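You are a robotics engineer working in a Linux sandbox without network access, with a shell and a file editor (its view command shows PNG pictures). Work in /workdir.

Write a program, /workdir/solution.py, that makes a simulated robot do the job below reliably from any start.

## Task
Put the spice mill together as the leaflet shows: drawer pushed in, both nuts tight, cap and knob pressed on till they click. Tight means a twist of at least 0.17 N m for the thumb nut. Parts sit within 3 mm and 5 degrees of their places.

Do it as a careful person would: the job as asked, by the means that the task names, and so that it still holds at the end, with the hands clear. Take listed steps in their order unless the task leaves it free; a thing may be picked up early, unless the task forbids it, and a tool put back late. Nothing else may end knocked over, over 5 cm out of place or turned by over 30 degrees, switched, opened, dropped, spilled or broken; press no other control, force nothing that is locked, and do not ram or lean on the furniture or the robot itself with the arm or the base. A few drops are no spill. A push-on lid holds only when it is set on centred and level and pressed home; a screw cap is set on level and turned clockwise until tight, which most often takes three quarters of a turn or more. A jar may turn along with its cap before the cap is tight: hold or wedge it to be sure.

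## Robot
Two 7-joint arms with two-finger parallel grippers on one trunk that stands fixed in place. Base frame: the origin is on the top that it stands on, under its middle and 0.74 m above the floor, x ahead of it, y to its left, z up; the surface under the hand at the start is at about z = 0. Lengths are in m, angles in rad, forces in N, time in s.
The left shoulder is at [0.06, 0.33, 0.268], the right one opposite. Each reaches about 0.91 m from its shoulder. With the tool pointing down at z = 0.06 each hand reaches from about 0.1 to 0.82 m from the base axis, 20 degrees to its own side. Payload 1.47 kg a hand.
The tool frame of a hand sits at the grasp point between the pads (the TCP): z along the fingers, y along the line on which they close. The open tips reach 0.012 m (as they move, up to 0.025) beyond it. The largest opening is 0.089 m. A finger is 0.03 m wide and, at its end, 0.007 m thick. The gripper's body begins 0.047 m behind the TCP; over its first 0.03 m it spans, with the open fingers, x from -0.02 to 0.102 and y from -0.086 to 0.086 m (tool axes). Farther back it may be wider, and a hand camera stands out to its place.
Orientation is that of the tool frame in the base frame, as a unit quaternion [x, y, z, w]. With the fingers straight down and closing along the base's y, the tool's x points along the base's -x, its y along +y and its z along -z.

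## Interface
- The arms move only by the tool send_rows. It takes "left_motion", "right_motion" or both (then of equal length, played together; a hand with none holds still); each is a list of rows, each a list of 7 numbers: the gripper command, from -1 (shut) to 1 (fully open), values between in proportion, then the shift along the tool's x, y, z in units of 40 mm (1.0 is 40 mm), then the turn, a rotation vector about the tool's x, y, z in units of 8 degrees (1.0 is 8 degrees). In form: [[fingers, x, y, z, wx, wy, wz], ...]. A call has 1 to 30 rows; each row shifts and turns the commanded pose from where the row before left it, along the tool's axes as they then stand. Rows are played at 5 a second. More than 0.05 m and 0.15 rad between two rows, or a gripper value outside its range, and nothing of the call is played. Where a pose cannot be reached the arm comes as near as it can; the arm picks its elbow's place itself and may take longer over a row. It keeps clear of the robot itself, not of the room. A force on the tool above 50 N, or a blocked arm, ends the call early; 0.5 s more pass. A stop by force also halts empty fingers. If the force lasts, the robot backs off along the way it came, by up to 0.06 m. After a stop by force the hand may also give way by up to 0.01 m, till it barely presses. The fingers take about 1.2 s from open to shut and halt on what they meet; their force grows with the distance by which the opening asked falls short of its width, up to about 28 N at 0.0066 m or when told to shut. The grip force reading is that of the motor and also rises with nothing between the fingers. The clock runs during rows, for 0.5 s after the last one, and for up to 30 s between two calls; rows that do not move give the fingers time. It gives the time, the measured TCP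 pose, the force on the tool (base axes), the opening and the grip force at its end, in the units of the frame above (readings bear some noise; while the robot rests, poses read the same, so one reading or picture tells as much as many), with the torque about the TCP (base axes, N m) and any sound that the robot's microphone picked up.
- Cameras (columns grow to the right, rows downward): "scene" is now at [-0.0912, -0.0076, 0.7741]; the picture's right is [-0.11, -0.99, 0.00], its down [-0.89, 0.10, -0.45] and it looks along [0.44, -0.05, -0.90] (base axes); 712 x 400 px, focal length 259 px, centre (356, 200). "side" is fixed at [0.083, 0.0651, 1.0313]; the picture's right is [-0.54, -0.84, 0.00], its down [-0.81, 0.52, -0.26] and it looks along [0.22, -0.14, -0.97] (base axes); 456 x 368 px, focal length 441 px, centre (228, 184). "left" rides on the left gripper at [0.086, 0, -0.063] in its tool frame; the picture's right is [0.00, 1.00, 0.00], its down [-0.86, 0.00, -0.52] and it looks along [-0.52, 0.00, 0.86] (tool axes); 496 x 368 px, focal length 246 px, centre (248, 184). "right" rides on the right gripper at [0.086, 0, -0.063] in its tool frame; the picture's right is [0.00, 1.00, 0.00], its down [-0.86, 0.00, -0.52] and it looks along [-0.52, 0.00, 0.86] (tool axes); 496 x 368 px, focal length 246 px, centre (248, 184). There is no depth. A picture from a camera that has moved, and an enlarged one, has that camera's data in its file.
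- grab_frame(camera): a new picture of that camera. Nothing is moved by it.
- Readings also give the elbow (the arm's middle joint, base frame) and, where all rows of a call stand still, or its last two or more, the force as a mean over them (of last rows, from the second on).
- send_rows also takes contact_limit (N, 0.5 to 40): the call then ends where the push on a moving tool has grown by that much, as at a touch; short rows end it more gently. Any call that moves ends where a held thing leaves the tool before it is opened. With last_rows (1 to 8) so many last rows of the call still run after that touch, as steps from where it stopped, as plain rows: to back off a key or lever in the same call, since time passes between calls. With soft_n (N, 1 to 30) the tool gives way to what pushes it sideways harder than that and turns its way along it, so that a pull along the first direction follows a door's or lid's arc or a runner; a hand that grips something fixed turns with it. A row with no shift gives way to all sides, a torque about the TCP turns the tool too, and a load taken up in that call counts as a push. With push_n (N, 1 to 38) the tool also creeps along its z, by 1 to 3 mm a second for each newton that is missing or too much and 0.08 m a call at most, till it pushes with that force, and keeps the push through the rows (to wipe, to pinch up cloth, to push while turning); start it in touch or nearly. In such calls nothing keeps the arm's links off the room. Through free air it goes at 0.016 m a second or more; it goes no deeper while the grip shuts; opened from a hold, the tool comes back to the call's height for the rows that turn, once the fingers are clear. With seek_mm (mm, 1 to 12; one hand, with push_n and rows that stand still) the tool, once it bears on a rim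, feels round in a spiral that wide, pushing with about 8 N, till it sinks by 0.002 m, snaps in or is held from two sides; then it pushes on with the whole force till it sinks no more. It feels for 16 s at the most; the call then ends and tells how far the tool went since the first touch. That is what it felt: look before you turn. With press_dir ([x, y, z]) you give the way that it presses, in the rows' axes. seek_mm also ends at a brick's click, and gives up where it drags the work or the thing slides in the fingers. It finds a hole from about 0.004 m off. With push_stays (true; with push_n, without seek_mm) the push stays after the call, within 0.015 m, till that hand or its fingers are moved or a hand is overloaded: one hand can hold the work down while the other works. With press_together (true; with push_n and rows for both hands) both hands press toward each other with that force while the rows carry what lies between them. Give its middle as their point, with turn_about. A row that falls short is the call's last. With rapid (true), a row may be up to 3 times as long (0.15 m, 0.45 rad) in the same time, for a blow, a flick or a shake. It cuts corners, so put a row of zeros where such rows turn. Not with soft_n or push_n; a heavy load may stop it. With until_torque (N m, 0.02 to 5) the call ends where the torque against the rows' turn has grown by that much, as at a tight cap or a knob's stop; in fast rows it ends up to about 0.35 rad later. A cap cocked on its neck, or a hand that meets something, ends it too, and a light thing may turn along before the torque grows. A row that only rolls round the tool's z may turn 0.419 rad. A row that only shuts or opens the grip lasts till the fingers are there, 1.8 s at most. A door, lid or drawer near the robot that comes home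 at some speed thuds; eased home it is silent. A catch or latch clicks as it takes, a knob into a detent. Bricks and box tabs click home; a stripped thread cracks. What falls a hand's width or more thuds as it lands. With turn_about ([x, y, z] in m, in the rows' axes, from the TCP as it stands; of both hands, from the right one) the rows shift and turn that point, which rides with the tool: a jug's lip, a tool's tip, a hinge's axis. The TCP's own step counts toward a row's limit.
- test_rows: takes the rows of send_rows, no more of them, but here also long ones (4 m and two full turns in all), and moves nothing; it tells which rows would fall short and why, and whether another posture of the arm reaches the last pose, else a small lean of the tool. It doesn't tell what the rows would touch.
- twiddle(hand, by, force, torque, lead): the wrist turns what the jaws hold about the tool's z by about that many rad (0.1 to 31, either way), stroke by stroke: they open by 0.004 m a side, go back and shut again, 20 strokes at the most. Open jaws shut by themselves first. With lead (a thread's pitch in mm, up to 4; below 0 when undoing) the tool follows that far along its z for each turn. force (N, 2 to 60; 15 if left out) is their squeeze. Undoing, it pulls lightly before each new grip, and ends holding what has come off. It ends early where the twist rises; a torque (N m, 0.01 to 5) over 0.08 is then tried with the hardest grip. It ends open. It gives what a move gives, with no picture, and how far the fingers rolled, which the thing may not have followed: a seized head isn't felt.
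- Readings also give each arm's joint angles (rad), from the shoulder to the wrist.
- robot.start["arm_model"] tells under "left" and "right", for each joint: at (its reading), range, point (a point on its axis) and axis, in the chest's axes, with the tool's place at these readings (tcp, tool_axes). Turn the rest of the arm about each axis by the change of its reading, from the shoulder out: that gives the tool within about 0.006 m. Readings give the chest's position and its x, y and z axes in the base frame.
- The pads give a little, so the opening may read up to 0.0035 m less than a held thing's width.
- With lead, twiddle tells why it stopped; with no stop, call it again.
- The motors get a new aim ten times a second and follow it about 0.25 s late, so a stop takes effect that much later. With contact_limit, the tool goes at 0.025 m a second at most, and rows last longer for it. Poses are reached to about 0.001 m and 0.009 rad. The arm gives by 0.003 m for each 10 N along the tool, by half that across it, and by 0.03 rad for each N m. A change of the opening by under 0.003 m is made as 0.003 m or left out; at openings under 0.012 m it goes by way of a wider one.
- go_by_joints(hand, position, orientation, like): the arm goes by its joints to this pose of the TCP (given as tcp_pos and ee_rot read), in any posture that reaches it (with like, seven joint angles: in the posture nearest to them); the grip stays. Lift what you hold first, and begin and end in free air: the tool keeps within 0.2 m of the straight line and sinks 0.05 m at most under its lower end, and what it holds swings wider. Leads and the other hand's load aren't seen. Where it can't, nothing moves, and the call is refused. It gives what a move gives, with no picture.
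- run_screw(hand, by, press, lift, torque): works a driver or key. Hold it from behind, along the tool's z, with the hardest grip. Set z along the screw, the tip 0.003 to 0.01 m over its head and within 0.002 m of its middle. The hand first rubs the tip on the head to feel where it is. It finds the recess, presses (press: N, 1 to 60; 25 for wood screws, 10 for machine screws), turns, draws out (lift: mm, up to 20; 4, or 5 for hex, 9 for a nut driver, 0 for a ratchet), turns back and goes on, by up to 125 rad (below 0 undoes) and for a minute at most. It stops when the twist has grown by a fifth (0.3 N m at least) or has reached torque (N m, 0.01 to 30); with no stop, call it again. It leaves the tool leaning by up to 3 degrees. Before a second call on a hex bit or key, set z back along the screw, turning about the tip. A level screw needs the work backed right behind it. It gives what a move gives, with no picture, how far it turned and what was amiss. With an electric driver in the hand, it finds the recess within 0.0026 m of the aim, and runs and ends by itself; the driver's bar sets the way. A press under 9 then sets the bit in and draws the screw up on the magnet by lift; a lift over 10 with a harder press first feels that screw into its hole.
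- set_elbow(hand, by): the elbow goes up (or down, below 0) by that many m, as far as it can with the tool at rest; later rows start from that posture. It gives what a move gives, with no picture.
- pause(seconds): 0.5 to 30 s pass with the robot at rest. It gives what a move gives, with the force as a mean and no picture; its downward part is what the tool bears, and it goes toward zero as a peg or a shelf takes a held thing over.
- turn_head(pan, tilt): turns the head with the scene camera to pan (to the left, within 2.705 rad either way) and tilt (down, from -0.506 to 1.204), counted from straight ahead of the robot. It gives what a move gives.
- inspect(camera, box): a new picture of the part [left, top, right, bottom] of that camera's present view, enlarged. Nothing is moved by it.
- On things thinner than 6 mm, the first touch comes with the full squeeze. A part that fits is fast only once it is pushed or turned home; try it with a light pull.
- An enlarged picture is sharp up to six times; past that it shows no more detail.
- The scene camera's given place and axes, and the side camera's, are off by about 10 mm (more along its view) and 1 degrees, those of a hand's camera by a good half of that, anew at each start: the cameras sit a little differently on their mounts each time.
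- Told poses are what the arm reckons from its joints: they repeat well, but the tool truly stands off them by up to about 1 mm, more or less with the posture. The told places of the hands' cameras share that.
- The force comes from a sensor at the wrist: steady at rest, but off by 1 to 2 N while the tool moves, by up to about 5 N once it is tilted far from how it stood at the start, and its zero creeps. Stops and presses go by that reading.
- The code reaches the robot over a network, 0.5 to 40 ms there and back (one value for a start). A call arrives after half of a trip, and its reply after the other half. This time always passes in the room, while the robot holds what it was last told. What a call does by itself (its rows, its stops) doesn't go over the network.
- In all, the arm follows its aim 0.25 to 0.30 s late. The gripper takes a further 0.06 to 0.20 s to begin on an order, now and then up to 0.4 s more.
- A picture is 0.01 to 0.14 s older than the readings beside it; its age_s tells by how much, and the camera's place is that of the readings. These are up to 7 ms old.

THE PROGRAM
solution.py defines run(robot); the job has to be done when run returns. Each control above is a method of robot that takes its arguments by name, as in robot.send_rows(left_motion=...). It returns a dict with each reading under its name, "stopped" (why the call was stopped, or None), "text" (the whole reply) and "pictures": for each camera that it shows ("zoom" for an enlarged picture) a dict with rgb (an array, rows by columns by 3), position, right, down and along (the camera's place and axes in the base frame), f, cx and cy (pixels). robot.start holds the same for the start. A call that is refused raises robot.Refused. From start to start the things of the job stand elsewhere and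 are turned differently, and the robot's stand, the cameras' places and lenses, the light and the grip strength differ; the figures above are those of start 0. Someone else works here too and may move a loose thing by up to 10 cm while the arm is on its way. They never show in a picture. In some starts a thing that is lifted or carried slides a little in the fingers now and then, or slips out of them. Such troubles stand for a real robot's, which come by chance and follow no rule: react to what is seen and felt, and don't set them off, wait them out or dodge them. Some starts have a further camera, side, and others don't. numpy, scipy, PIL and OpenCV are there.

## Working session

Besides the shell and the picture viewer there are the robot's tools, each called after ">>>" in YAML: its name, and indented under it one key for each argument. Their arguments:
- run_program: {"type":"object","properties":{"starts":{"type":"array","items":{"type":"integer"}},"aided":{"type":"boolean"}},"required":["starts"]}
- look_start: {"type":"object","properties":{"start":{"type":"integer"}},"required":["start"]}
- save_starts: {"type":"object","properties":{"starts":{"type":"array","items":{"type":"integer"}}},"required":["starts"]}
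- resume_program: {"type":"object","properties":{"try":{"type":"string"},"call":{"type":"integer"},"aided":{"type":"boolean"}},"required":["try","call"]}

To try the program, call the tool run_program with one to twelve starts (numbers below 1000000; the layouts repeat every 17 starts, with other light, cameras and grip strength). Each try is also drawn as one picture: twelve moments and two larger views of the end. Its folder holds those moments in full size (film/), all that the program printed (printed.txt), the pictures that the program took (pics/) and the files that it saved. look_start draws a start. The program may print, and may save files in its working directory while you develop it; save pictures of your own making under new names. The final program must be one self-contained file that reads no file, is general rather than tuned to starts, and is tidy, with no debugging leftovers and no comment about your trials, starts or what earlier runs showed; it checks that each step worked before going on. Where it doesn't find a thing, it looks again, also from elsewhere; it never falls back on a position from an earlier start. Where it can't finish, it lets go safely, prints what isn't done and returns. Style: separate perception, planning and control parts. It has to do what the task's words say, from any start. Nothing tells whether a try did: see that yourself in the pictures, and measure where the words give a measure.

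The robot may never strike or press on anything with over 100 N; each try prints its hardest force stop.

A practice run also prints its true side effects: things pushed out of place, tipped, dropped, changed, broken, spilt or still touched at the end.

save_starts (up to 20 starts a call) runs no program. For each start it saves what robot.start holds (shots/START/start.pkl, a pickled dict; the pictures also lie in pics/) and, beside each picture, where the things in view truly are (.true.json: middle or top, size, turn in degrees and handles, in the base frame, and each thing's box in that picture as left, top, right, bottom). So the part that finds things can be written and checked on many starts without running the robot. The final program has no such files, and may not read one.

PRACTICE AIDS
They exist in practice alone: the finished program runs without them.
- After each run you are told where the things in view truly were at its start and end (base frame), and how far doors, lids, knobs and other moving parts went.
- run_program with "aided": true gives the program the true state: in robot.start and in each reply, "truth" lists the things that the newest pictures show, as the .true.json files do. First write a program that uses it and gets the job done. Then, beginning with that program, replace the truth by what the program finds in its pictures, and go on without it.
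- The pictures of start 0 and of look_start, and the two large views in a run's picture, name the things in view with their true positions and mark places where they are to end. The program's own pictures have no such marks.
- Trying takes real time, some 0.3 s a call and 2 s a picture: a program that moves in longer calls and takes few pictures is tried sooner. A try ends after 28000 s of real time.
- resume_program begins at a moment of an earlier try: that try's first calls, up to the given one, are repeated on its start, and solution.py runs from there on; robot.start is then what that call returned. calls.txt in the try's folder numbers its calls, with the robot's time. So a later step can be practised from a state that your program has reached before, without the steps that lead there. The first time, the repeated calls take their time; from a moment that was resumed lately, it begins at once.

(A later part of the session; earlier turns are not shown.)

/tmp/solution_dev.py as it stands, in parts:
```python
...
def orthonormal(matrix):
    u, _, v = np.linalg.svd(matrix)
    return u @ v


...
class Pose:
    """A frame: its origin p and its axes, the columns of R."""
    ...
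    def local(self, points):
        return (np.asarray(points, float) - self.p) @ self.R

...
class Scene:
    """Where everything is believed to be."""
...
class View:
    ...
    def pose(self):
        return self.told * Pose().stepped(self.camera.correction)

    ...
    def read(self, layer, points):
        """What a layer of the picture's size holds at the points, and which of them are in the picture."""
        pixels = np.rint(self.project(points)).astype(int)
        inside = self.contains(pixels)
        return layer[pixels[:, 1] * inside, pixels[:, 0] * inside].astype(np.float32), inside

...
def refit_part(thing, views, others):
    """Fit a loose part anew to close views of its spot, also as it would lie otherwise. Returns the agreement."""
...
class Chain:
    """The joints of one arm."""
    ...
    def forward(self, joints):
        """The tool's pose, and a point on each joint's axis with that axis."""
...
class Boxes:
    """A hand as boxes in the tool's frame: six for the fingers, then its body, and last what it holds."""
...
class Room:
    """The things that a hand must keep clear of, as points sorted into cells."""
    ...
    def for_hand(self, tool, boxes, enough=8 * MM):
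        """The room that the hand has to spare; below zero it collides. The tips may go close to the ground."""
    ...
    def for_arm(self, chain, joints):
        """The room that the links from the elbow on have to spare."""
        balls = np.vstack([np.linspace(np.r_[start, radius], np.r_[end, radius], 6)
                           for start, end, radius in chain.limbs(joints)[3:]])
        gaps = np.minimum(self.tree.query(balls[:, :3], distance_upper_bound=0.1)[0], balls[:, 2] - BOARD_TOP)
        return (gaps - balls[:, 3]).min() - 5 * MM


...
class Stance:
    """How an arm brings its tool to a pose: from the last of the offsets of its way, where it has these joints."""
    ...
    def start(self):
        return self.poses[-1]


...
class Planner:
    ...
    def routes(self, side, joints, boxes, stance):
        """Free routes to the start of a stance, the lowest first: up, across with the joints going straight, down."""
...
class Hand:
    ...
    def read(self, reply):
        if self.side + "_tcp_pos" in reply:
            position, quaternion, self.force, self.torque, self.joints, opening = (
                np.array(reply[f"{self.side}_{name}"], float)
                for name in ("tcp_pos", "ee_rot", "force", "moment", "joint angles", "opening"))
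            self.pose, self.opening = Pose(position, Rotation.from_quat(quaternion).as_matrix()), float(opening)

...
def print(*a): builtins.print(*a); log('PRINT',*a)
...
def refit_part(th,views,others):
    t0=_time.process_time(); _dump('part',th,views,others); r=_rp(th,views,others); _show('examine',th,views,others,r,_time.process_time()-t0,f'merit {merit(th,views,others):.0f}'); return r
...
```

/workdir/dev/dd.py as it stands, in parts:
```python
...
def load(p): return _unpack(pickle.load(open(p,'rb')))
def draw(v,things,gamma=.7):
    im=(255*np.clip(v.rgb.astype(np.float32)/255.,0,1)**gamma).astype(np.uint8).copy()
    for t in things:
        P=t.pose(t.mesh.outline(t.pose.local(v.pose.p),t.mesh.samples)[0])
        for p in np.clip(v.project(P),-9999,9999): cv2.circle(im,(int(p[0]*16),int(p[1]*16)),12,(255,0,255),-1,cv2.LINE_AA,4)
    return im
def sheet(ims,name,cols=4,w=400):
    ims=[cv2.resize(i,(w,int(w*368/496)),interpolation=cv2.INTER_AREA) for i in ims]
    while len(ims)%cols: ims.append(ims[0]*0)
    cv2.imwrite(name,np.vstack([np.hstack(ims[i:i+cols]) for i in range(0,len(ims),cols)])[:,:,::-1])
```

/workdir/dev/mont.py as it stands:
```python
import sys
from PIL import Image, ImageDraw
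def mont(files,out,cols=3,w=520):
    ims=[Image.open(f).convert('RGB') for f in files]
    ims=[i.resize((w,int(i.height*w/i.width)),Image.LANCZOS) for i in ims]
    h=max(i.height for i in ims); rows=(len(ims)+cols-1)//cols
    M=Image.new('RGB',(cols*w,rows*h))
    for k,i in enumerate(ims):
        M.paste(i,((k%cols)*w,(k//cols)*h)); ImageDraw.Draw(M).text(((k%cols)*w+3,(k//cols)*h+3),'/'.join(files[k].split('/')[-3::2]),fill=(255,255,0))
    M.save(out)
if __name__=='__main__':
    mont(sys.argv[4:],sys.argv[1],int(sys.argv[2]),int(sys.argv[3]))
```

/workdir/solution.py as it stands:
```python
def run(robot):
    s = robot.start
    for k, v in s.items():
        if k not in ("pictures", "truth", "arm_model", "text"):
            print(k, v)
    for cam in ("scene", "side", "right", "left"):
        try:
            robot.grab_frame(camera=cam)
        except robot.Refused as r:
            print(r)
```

>>> resume_program:
  try: "039_start1"
  call: 235
  aided: true

```text
start 1: the program ran to its end; ended at 370 s after 4 calls; force stops 1, the hardest at 50 N; side effects: none; picture: runs/040_start1/film.png
truly, at the start (base frame, m): spice mill case middle [0.38, 0.02, 0.058], turned -90.0 degrees; mill drawer middle [0.2, -0.274, 0.033], turned -174.0 degrees; cone spindle middle [0.543, 0.226, 0.011], turned 95.0 degrees; burr ring middle [0.419, 0.324, 0.025], turned 87.0 degrees; mill hopper middle [0.272, 0.297, 0.038], turned 96.0 degrees; setting wheel middle [0.426, 0.162, 0.016], turned -143.0 degrees; mill crank middle [0.35, -0.31, 0.025], turned 88.0 degrees; thumb nut middle [0.282, -0.047, 0.023], turned 100.0 degrees; thumb nut middle [0.222, -0.05, 0.023], turned 146.0 degrees; spindle cap middle [0.446, -0.261, 0.02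], turned 95.0 degrees; crank knob middle [0.194, 0.172, 0.032], turned 61.0 degrees; spice mill leaflet middle [0.607, 0.007, 0.133], turned -90.0 degrees; spice mill board middle [0.33, 0.02, 0.011], turned -90.0 degrees
truly, at the end (base frame, m): spice mill case middle [0.38, 0.02, 0.058], turned -90.0 degrees; mill drawer middle [0.358, 0.019, 0.043], turned -90.0 degrees; cone spindle middle [0.385, 0.45, 0.011], turned -55.0 degrees; burr ring middle [0.419, 0.324, 0.025], turned 87.0 degrees; mill hopper middle [0.272, 0.297, 0.038], turned 96.0 degrees; setting wheel middle [0.426, 0.162, 0.016], turned -143.0 degrees; mill crank middle [0.35, -0.31, 0.025], turned 88.0 degrees; thumb nut middle [0.282, -0.047, 0.023], turned 100.0 degrees; thumb nut middle [0.222, -0.05, 0.023], turned 146.0 degrees; spindle cap middle [0.446, -0.261, 0.02], turned 95.0 degrees; crank knob middle [0.194, 0.172, 0.032], turned 61.0 degrees; spice mill leaflet middle [0.607, 0.007, 0.133], turned -90.0 degrees
stopped stopped in row 15 (right hand): the force on the tool passed its limit at 50 N (the readings are from after the stop); the commanded pose is now the measured one
time 369.5
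left_tcp_pos [0.2701, 0.5003, 0.3801]
left_ee_rot [1.0, -0.002, 0.001, -0.002]
left_force [-0.3, -0.1, 0.2]
left_moment [0.01, -0.06, 0.01]
left_opening 0.0496
left_grip_force 0.1
left_joint angles [-0.768, -0.682, 0.054, 2.192, 0.033, 1.628, -0.728]
left_elbow [-0.042, 0.228, 0.5281]
right_tcp_pos [0.6464, -0.1789, 0.3822]
right_ee_rot [0.971, 0.058, 0.192, 0.132]
right_force [0.2, 0.5, -0.5]
right_moment [-0.06, -0.04, -0.02]
right_opening 0.026
right_grip_force 0.1
right_joint angles [0.201, 0.211, 0.211, 1.468, -0.45, 1.211, 0.389]
right_elbow [0.167, -0.2969, 0.5441]
right joints allow a turn about the tool's z of [2.618, -3.491]
chest position [0.0001, 0.0001, 0.268]
chest axes [[1.0, 0.0002, -0.0001], [-0.0002, 1.0, 0.0], [0.0001, 0.0, 1.0]]
head pan, tilt [-0.002, 1.119]
stops so far 1, the hardest at 50 N
stopped in row 15 (right hand) the force on the tool passed its limit at 50 N (the readings are from after the stop); the commanded pose is now the measured one
```

```bash
cd /workdir && cp /tmp/solution_dev.py solution.py; ls runs/040_start1/pics | tail -12; python3 dev/mont.py /tmp/m.png 2 700 $(ls runs/040_start1/pics/*.png | tail -4)
```

```text
269_scene.json
269_scene.png
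270_side.json
270_side.png
271_right.json
271_right.png
272_left.json
272_left.png
```

View /tmp/m.png

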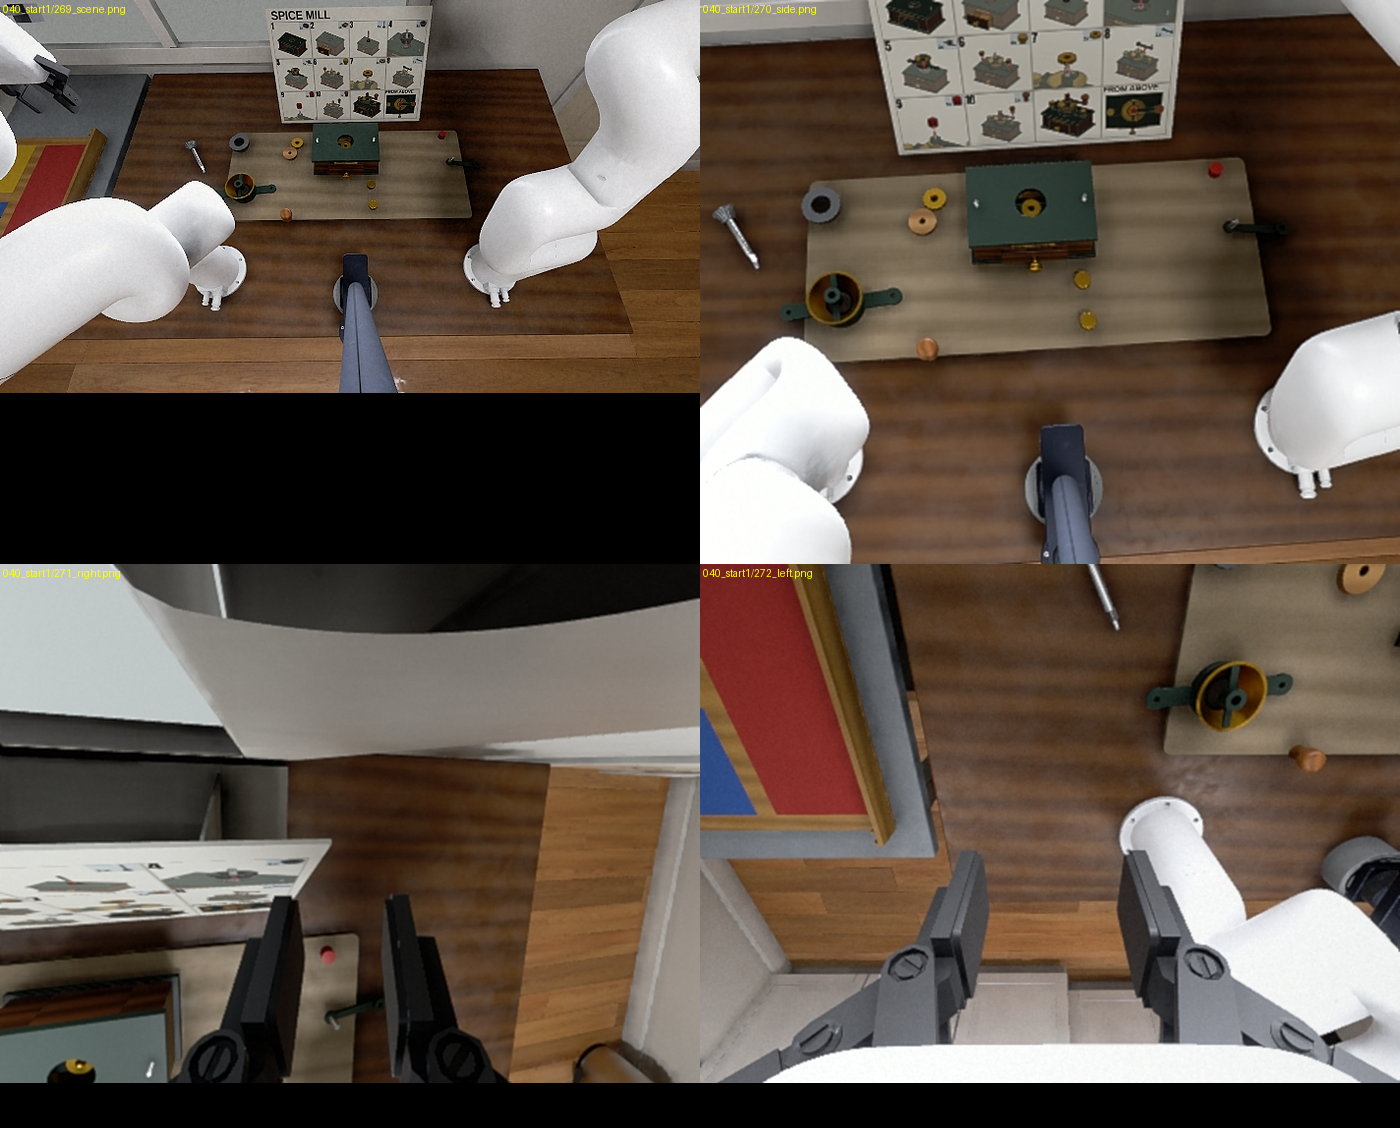

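```bash
cd /workdir && cat > solution.py <<'E'
def run(robot):
    for pan, tilt in ((0, 0.35), (-0.7, 0.35), (0.7, 0.35)):
        robot.turn_head(pan=pan, tilt=tilt)
    robot.send_rows(right_motion=[[0, -1, 0, 0, 0, 0, 0]] * 6)
E
```

```text
(no output)
```

>>> resume_program:
  try: "039_start1"
  call: 235
  aided: true

```text
start 1: the program ran to its end; ended at 376 s after 4 calls; force stops 1, the hardest at 50 N; side effects: none; picture: runs/041_start1/film.png
truly, at the start (base frame, m): spice mill case middle [0.38, 0.02, 0.058], turned -90.0 degrees; mill drawer middle [0.2, -0.274, 0.033], turned -174.0 degrees; cone spindle middle [0.543, 0.226, 0.011], turned 95.0 degrees; burr ring middle [0.419, 0.324, 0.025], turned 87.0 degrees; mill hopper middle [0.272, 0.297, 0.038], turned 96.0 degrees; setting wheel middle [0.426, 0.162, 0.016], turned -143.0 degrees; mill crank middle [0.35, -0.31, 0.025], turned 88.0 degrees; thumb nut middle [0.282, -0.047, 0.023], turned 100.0 degrees; thumb nut middle [0.222, -0.05, 0.023], turned 146.0 degrees; spindle cap middle [0.446, -0.261, 0.02], turned 95.0 degrees; crank knob middle [0.194, 0.172, 0.032], turned 61.0 degrees; spice mill leaflet middle [0.607, 0.007, 0.133], turned -90.0 degrees; spice mill board middle [0.33, 0.02, 0.011], turned -90.0 degrees
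truly, at the end (base frame, m): spice mill case middle [0.38, 0.02, 0.058], turned -90.0 degrees; mill drawer middle [0.358, 0.019, 0.043], turned -90.0 degrees; cone spindle middle [0.385, 0.45, 0.011], turned -55.0 degrees; burr ring middle [0.419, 0.324, 0.025], turned 87.0 degrees; mill hopper middle [0.272, 0.297, 0.038], turned 96.0 degrees; setting wheel middle [0.426, 0.162, 0.016], turned -143.0 degrees; mill crank middle [0.35, -0.31, 0.025], turned 88.0 degrees; thumb nut middle [0.282, -0.047, 0.023], turned 100.0 degrees; thumb nut middle [0.222, -0.05, 0.023], turned 146.0 degrees; spindle cap middle [0.446, -0.261, 0.02], turned 95.0 degrees; crank knob middle [0.194, 0.172, 0.032], turned 61.0 degrees; spice mill leaflet middle [0.607, 0.007, 0.133], turned -90.0 degrees; spice mill board middle [0.33, 0.02, 0.011], turned -90.0 degrees
```

```bash
cd /workdir && cp /tmp/solution_dev.py solution.py; ls runs/041_start1/pics/*.png | tail -12;  python3 dev/mont.py /tmp/m.png 2 700 $(ls runs/041_start1/pics/*.png | tail -16 | grep scene | tail -4)
```

```text
ls: cannot access 'runs/041_start1/pics/*.png': No such file or directory
ls: cannot access 'runs/041_start1/pics/*.png': No such file or directory
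Traceback (most recent call last):
  File "/workdir/dev/mont.py", line 12, in <module>
    mont(sys.argv[4:],sys.argv[1],int(sys.argv[2]),int(sys.argv[3]))
    ~~~~^^^^^^^^^^^^^^^^^^^^^^^^^^^^^^^^^^^^^^^^^^^^^^^^^^^^^^^^^^^^
  File "/workdir/dev/mont.py", line 6, in mont
    h=max(i.height for i in ims); rows=(len(ims)+cols-1)//cols
ValueError: max() iterable argument is empty
```

View /tmp/m.png

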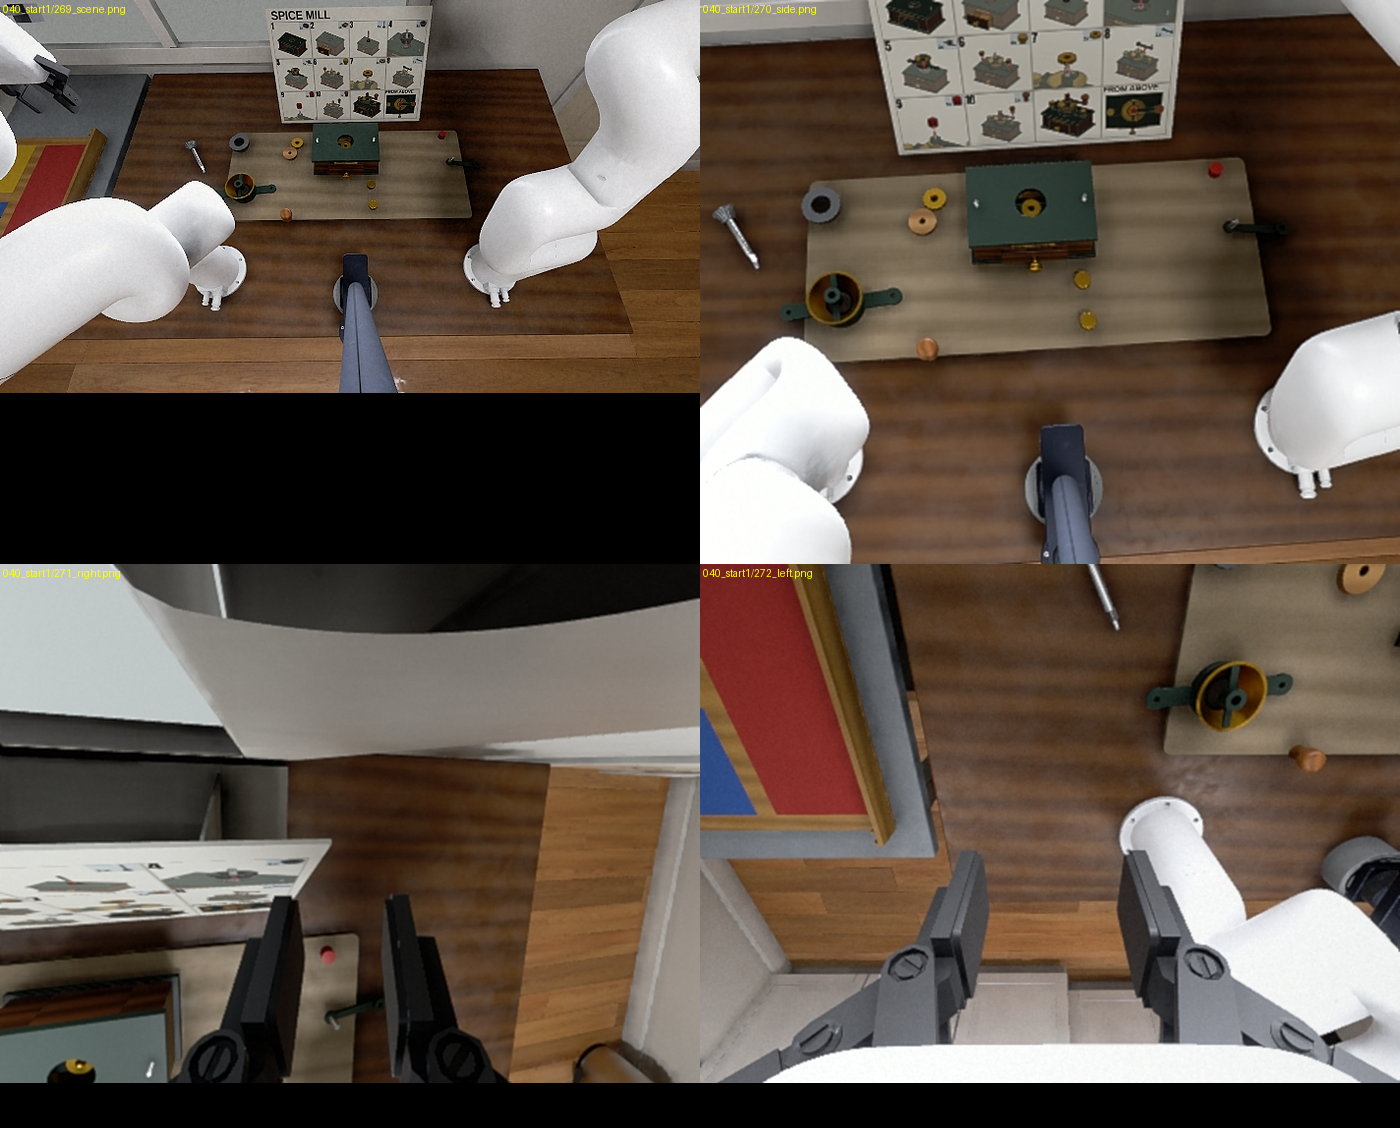

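```bash
cd /workdir && cat > solution.py <<'E'
def run(robot):
    robot.turn_head(pan=0, tilt=0.35)
    robot.grab_frame(camera="scene")
    robot.send_rows(right_motion=[[0, -1, 0, 0, 0, 0, 0]] * 6)
    for pan, tilt in ((0, 0.35), (-0.9, 0.35), (0.9, 0.35)):
        robot.turn_head(pan=pan, tilt=tilt)
        robot.grab_frame(camera="scene")
E
```

```text
(no output)
```

>>> resume_program:
  try: "039_start1"
  call: 235
  aided: true

```text
start 1: the program ran to its end; ended at 378 s after 9 calls; force stops 1, the hardest at 50 N; side effects: none; picture: runs/042_start1/film.png
truly, at the start (base frame, m): spice mill case middle [0.38, 0.02, 0.058], turned -90.0 degrees; mill drawer middle [0.2, -0.274, 0.033], turned -174.0 degrees; cone spindle middle [0.543, 0.226, 0.011], turned 95.0 degrees; burr ring middle [0.419, 0.324, 0.025], turned 87.0 degrees; mill hopper middle [0.272, 0.297, 0.038], turned 96.0 degrees; setting wheel middle [0.426, 0.162, 0.016], turned -143.0 degrees; mill crank middle [0.35, -0.31, 0.025], turned 88.0 degrees; thumb nut middle [0.282, -0.047, 0.023], turned 100.0 degrees; thumb nut middle [0.222, -0.05, 0.023], turned 146.0 degrees; spindle cap middle [0.446, -0.261, 0.02], turned 95.0 degrees; crank knob middle [0.194, 0.172, 0.032], turned 61.0 degrees; spice mill leaflet middle [0.607, 0.007, 0.133], turned -90.0 degrees; spice mill board middle [0.33, 0.02, 0.011], turned -90.0 degrees
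truly, at the end (base frame, m): spice mill case middle [0.38, 0.02, 0.058], turned -90.0 degrees; mill drawer middle [0.358, 0.019, 0.043], turned -90.0 degrees; cone spindle middle [0.385, 0.45, 0.011], turned -55.0 degrees; burr ring middle [0.419, 0.324, 0.025], turned 87.0 degrees; mill hopper middle [0.272, 0.297, 0.038], turned 96.0 degrees; setting wheel middle [0.426, 0.162, 0.016], turned -143.0 degrees; mill crank middle [0.35, -0.31, 0.025], turned 88.0 degrees; thumb nut middle [0.282, -0.047, 0.023], turned 100.0 degrees; thumb nut middle [0.222, -0.05, 0.023], turned 146.0 degrees; spindle cap middle [0.446, -0.261, 0.02], turned 95.0 degrees; crank knob middle [0.194, 0.172, 0.032], turned 61.0 degrees; spice mill leaflet middle [0.607, 0.007, 0.133], turned -90.0 degrees; spice mill board middle [0.33, 0.02, 0.011], turned -90.0 degrees
```

```bash
cd /workdir && cp /tmp/solution_dev.py solution.py; ls runs/042_start1/pics/*.png | tail -12;  python3 dev/mont.py /tmp/m.png 2 700 $(ls runs/042_start1/pics/*.png | grep scene | tail -4)
```

```text
runs/042_start1/pics/271_scene.png
runs/042_start1/pics/274_scene.png
runs/042_start1/pics/276_scene.png
runs/042_start1/pics/278_scene.png
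```

View /tmp/m.png

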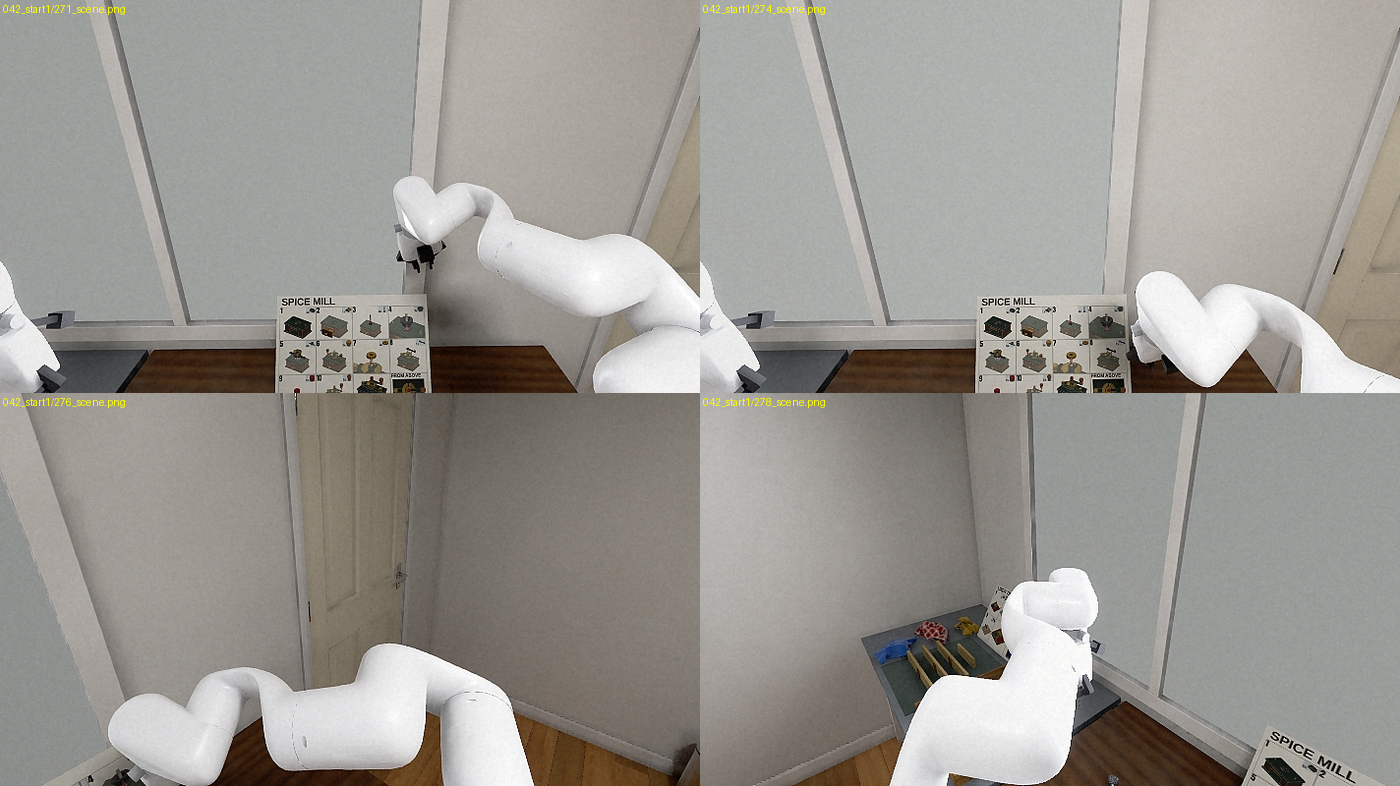

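```bash
cd /workdir && cat > /tmp/r2.py <<'E'
exec(open('/workdir/dev/dd.py').read())
for f in sorted(glob.glob('/workdir/runs/039_start*/d*_route.pkl')):
    st=pickle.load(open(os.path.dirname(f)+'/state0000.pkl','rb')); start=st['start']
    chest = Pose(start["chest position"], orthonormal(np.array(start["chest axes"]).T))
    chains={s:Chain(start['arm_model'][s],chest) for s in SIDES}
    side,q0,q1,tool,things,ld=load(f)
    sc=Scene(); sc.fixed+=things
    pl=Planner(chains,sc); ch=chains[side]
    boxes=Boxes(.03,ld)
    rs=list(pl.routes(side,q0,boxes,Stance(side,tool,[],q1)))
    print(f[14:],side,ld and ld.kind.name,np.round(q0,2).tolist(),np.round(q1,2).tolist(),ch.forward(q0)[0].p*1000,tool.p*1000,'routes',len(rs))
    if not rs:
        for nm,grp in [(t.kind.name,[t]) for t in things if t.kind is not CUTTING_BOARD]+[('other',pl.arms[side][:-1]),('shoulder',pl.arms[side][-1:]),('mast',sc.fixed[:3])]:
            r=Room(grp); qs=np.linspace(q0,q1,25)
            h=np.array([r.for_hand(ch.forward(q)[0],boxes,.02) for q in qs])*1000; a=np.array([r.for_arm(ch,q) for q in qs])*1000
            if h.min()<15 or a.min()<0: print('    ',nm,'hand',np.round(h.min()),h.argmin(),'arm',np.round(a.min()),a.argmin())
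E
python3 /tmp/r2.py 2>&1 | cut -c1-230
```

```text
039_start1/d0114_route.pkl left None [1.06, 1.01, 0.54, 0.78, -0.32, 1.6, 0.64] [1.28, 0.57, 0.0, 1.55, -0.0, 1.02, -0.18] [ 226.2 -299.1  153. ] [ 236.4 -255.5  126.1] routes 0
     other hand -7.0 13 arm 5.0 14
039_start1/d0208_route.pkl left spindle [-0.08, 0.03, 0.32, 2.42, -0.07, 0.57, -2.86] [-0.38, 0.05, -0.0, 2.31, 0.03, 0.95, 0.12] [493.6 227.  110.7] [428.5 475.1 111.1] routes 0
     leaflet hand -12.0 0 arm 176.0 13
039_start11/d0379_route.pkl right None [0.62, 0.3, 0.78, 2.09, -0.28, 1.07, 0.0] [1.52, 0.28, 0.01, 2.06, -0.41, 1.2, -0.6] [158.5 102.6 112.4] [156.5  82.6 106. ] routes 8
039_start11/d0386_route.pkl right None [-0.3, -0.71, -0.23, 2.19, -0.15, 1.64, -0.48] [1.52, 0.28, 0.01, 2.06, -0.41, 1.2, -0.6] [ 270.1 -500.   379.3] [156.5  82.6 106. ] routes 25
039_start4/d0098_route.pkl left None [1.12, 0.97, 0.28, 0.82, -0.14, 1.37, -1.44] [1.14, -0.06, 0.0, 2.39, -0.01, 1.02, -0.04] [ 266.3 -336.2  156.3] [213.3   4.  126.8] routes 0
     other hand 10.0 7 arm 42.0 0
039_start4/d1054_route.pkl left None [0.78, 0.32, 0.46, 2.01, 0.07, 0.92, 1.18] [1.65, 0.4, 0.02, 2.0, -0.87, 1.17, 2.36] [ 202.8 -148.   114.2] [ 166.2 -149.4  105.5] routes 0
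     other hand 8.0 22 arm -12.0 15
039_start4/d1059_route.pkl left None [-0.44, -0.69, -0.14, 2.19, -0.09, 1.64, -0.56] [1.65, 0.4, 0.02, 2.0, -0.87, 1.17, 2.36] [270.5 500.5 379.7] [ 166.2 -149.4  105.5] routes 0
     spindle hand 8.0 18 arm 134.0 24
     setting wheel hand 12.0 18 arm 134.0 24
     crank hand 5.0 18 arm 134.0 24
     other hand 12.0 23 arm -4.0 23
039_start4/d1119_route.pkl right cap [2.03, 0.48, 0.37, 2.88, 2.08, -1.1, 0.29] [1.04, 0.29, 0.0, 1.63, -0.37, 1.6, -0.75] [ 160.6 -150.3  103.6] [374.1  29.7 247.3] routes 0
     rest hand -1000.0 2 arm 41.0 6
     leaflet hand -1000.0 2 arm 41.0 6
     case hand -1000.0 2 arm 41.0 6
     drawer hand -1000.0 2 arm 41.0 6
     spindle hand -1000.0 2 arm 41.0 6
     burr ring hand -1000.0 2 arm 41.0 6
     hopper hand -1000.0 2 arm 41.0 6
     thumb nut hand -1000.0 2 arm 41.0 6
     thumb nut hand -1000.0 2 arm 41.0 6
     setting wheel hand -1000.0 2 arm 41.0 6
     crank hand -1000.0 2 arm 41.0 6
     knob hand -1000.0 2 arm 41.0 6
     other hand -1000.0 2 arm -11.0 16
     shoulder hand -1000.0 2 arm 40.0 0
     mast hand -1000.0 2 arm -55.0 9
039_start4/d1124_route.pkl right cap [1.02, -0.64, -0.96, 1.85, 2.63, -1.65, -3.06] [2.41, 0.45, 0.02, 2.86, 2.18, -0.97, 0.17] [ 284.8 -490.8  376.3] [ 160.3 -150.4  103.5] routes 2
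039_start4/d1128_route.pkl right cap [1.02, -0.64, -0.96, 1.85, 2.63, -1.65, -3.06] [-0.68, -0.68, -0.0, 2.19, -0.0, 1.63, -0.68] [ 284.8 -490.8  376.3] [ 270. -500.  380.] routes 5
039_start4/d1131_route.pkl right cap [1.02, -0.64, -0.96, 1.84, 2.63, -1.65, -3.06] [2.41, 0.45, 0.02, 2.86, 2.18, -0.97, 0.17] [ 285.2 -490.7  377.4] [ 160.3 -150.4  103.5] routes 2
039_start4/d1135_route.pkl right cap [1.02, -0.64, -0.96, 1.84, 2.63, -1.65, -3.06] [-0.68, -0.68, -0.0, 2.19, -0.0, 1.63, -0.68] [ 285.2 -490.7  377.4] [ 270. -500.  380.] routes 5
039_start4/d1138_route.pkl right cap [1.02, -0.64, -0.96, 1.84, 2.63, -1.66, -3.05] [2.41, 0.45, 0.02, 2.86, 2.18, -0.97, 0.17] [ 285.2 -489.7  379.2] [ 160.3 -150.4  103.5] routes 2
039_start4/d1142_route.pkl right cap [1.02, -0.64, -0.96, 1.84, 2.63, -1.66, -3.05] [-0.68, -0.68, -0.0, 2.19, -0.0, 1.63, -0.68] [ 285.2 -489.7  379.2] [ 270. -500.  380.] routes 5
039_start8/d1128_route.pkl right None [-0.29, -0.71, -0.23, 2.19, -0.15, 1.65, -0.48] [1.05, 1.25, 0.02, 0.67, -0.95, 0.99, 1.54] [ 270.1 -499.2  380.3] [564.8 300.  103.6] routes 0
     leaflet hand -13.0 20 arm 127.0 24
039_start9/d0165_route.pkl left None [0.48, -0.09, 0.84, 2.44, 0.1, 0.77, -0.33] [1.27, 0.62, 0.0, 1.51, 0.0, 1.02, -1.11] [160.  -60.3 122.9] [ 245.7 -262.1  115. ] routes 0
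     other hand -9.0 12 arm 38.0 24
```

```bash
cd /workdir && dev/L 039_start13 'put the spindle in' 230; dev/L 039_start9 'STEP' 200 | grep -n "PRINT\|STEP\|STOP"; cat shots/13/pics/*scene*.true.json | python3 -c "
import json,sys
d=json.load(sys.stdin)
for t in d:
    if 'spindle' in t['name'] or 'leaflet' in t['name']: print(t)" | cut -c1-300
```

```text
[254 351] STEP put the spindle in cpu 69
[265 364] examine spindle 0.79 at [515.9 -86.9 44.6] E[-0.1 0.1 0.6] tilt 48.3/49 yaw -100.0 merit 28 2.0s
[265 364] mounting spindle w10 take(l t18 az177 o26 [533.5 -87.7 76.4]) leave(l t30 az-43 o22 [383.5 28.9 152.]) c1.6 4.1s
[271 375] confirm spindle 0.79 at [516. -86.8 44.7] E[0. 0.2 0.7] tilt 47.9/49 yaw -100.0 len 301 moved [0.2 0.1 0.1]
[273 379] feel (4, 0.0035) touch off [0.3 -0.1 33.3] dF [-0.2 0.5 0.]
[273 379] PRINT Trying to put the spindle in: the hand met something on its way.
[317 416] examine spindle 0.71 at [516.1 -86.7 44.1] E[0.1 0.3 0.1] tilt 49.0/49 yaw -100.0 merit 26 2.0s
[317 416] mounting spindle w10 take(r t19 az177 o26 [523.6 -87. 72.8]) leave(r t30 az17 o22 [390.7 41.9 142.1]) c1.6 4.4s
[327 436] confirm spindle 0.58 at [516.1 -86.4 44.3] E[0.1 0.6 0.3] tilt 49.3/49 yaw -100.0 len 301 moved [-0. 0.3 0.2]
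[329 440] feel (4, 0.0035) touch off [0.9 0.7 20.9] dF [-0.4 0. 0.7]
[329 440] PRINT Trying to put the spindle in: the hand met something on its way.
[373 476] examine spindle 0.68 at [516.4 -86.4 43.5] E[0.4 0.6 -0.5] tilt 49.5/50 yaw -100.0 merit 25 1.6s
[373 476] mounting spindle w10 take(r t11 az178 o26 [522.8 -86.7 73.3]) leave(r t60 az-28 o22 [391.1 28.3 141.9]) c2.3 7.9s
[380 496] confirm spindle 0.54 at [516.7 -86.2 43.6] E[0.7 0.8 -0.4] tilt 49.7/50 yaw -100.0 len 291 moved [0.2 0.2 0.2]
[383 503] shut 9.6 -100.0
[387 506] HEARD thud
[387 506] STOP stopped in row 2 (right hand): the held thing left the tool; the commanded pose is now the measured one
[387 506] PRINT Trying to put the spindle in: the spindle slipped out of the fingers.
[392 516] PRINT Not done: put the spindle in; put the burr ring in; put the hopper on; start the first nut; tighten the first nut; start the second nut; tighten the second nut; put the setting wheel on; put the crank on; put the c
[392 516] END cpu 95
1:[0 0] STEP look the table over cpu 1
8:[79 95] STEP turn the case to face the robot cpu 51
19:[122 177] STEP put the drawer in cpu 56
32:[194 290] STEP push the drawer home cpu 64
39:[227 340] STEP put the spindle in cpu 69
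44:[246 373] PRINT Trying to put the spindle in: the hand met something on its way.
50:[298 422] PRINT Trying to put the spindle in: the hand met something on its way.
61:[378 519] STEP put the burr ring in cpu 89
74:[425 599] STEP put the hopper on cpu 102
79:[450 647] PRINT Trying to put the hopper on: the fingers did not shut on the part.
92:[536 756] STEP start the first nut cpu 129
98:[569 807] PRINT Trying to start the first nut: the thumb nut does not lie well in the fingers.
103:[635 886] STOP stopped in row 3 (right hand): the held thing left the tool; the commanded pose is now the measured one
104:[635 886] PRINT Trying to start the first nut: the thumb nut slipped out of the fingers.
157:[797 1054] STOP stopped in row 2 (right hand): the held thing left the tool; the commanded pose is now the measured one
158:[797 1054] PRINT Trying to start the first nut: the thumb nut slipped out of the fingers.
159:[802 1062] PRINT Not done: start the first nut; tighten the first nut; start the second nut; tighten the second nut; put the setting wheel on; put the crank on; put the cap on; press the cap till it cTraceback (most recent call last):
  File "<string>", line 5, in <module>
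    if 'spindle' in t['name'] or 'leaflet' in t['name']: print(t)
                    ~^^^^^^^^
TypeError: string indices must be integers, not 'str'
```

```bash
cd /workdir && cat > /tmp/r3.py <<'E'
exec(open('/workdir/dev/dd.py').read())
th,views,others=load('/workdir/runs/039_start13/d0265_part.pkl')
lf=[t for t in others if t.kind is LEAFLET][0]
refit_part(th,views,others)
print(lf.pose.p*1000, lf.pose.yaw/DEG, th.pose([0,0,.109])*1000, lf.pose.local(th.pose([0,0,.109]))*1000, lf.pose.local(th.pose([0,0,0]))*1000)
import json
from PIL import Image
ims=[]
for n in ('022','023','024','025','036','037','038','039'):
    pass
fs=sorted(glob.glob('/workdir/runs/039_start13/pics/*.json'))
print(len(fs))
def V(f):
    j=json.load(open(f)); rgb=np.array(Image.open(f[:-5]+'.png').convert('RGB'))
    j['rgb']=rgb
    return j
print(json.load(open(fs[0])).keys())
for v in views: ims.append(draw(v,[lf,th]))
sheet(ims,'/tmp/m.png',2,700)
E
python3 /tmp/r3.py; python3 - <<'E'
import json
d=json.load(open('/workdir/shots/13/pics/'+[f for f in __import__('os').listdir('/workdir/shots/13/pics') if 'scene' in f and 'true' in f][0]))
print([t for t in d['things'] if 'leaf' in t['name'] or 'spindle' in t['name']])
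E
ls runs/039_start13/pics | head -30 | tr '\n' ' '
```

```text
[515.3  15.1   0. ] -88.83237438456457 [556.5 -88.7  80.9] [104.7  39.1  80.8] [ 99.3 -42.1   8.3]
92
dict_keys(['position', 'right', 'down', 'along', 'f', 'cx', 'cy', 'age_s'])
[{'name': 'cone spindle', 'centre': [0.516, -0.087, 0.044], 'size': [0.034, 0.034, 0.109], 'yaw': -100.0, 'tilt': 49, 'foot_top_z': [-0.007, 0.095], 'box': [361, 136, 370, 168]}, {'name': 'spindle cap', 'centre': [0.358, -0.091, 0.02], 'size': [0.02, 0.02, 0.016], 'yaw': -152.0, 'tilt': 0, 'foot_top_z': [0.012, 0.028], 'box': [368, 192, 375, 200]}, {'name': 'spice mill leaflet', 'centre': [0.611, 0.017, 0.133], 'size': [0.42, 0.193, 0.265], 'yaw': -89.0, 'tilt': 0, 'foot_top_z': [0.0, 0.265], 'box': [254, 62, 396, 168]}]
000_left.json 000_left.png 000_right.json 000_right.png 000_scene.json 000_scene.png 000_side.json 000_side.png 012_zoom.json 012_zoom.png 013_zoom.json 013_zoom.png 014_zoom.json 014_zoom.png 015_zoom.json 015_zoom.png 016_zoom.json 016_zoom.png 017_zoom.json 017_zoom.png 023_zoom.json 023_zoom.png 024_zoom.json 024_zoom.png 025_zoom.json 025_zoom.png 026_zoom.json 026_zoom.png 035_zoom.json 035_zoom.png 
```

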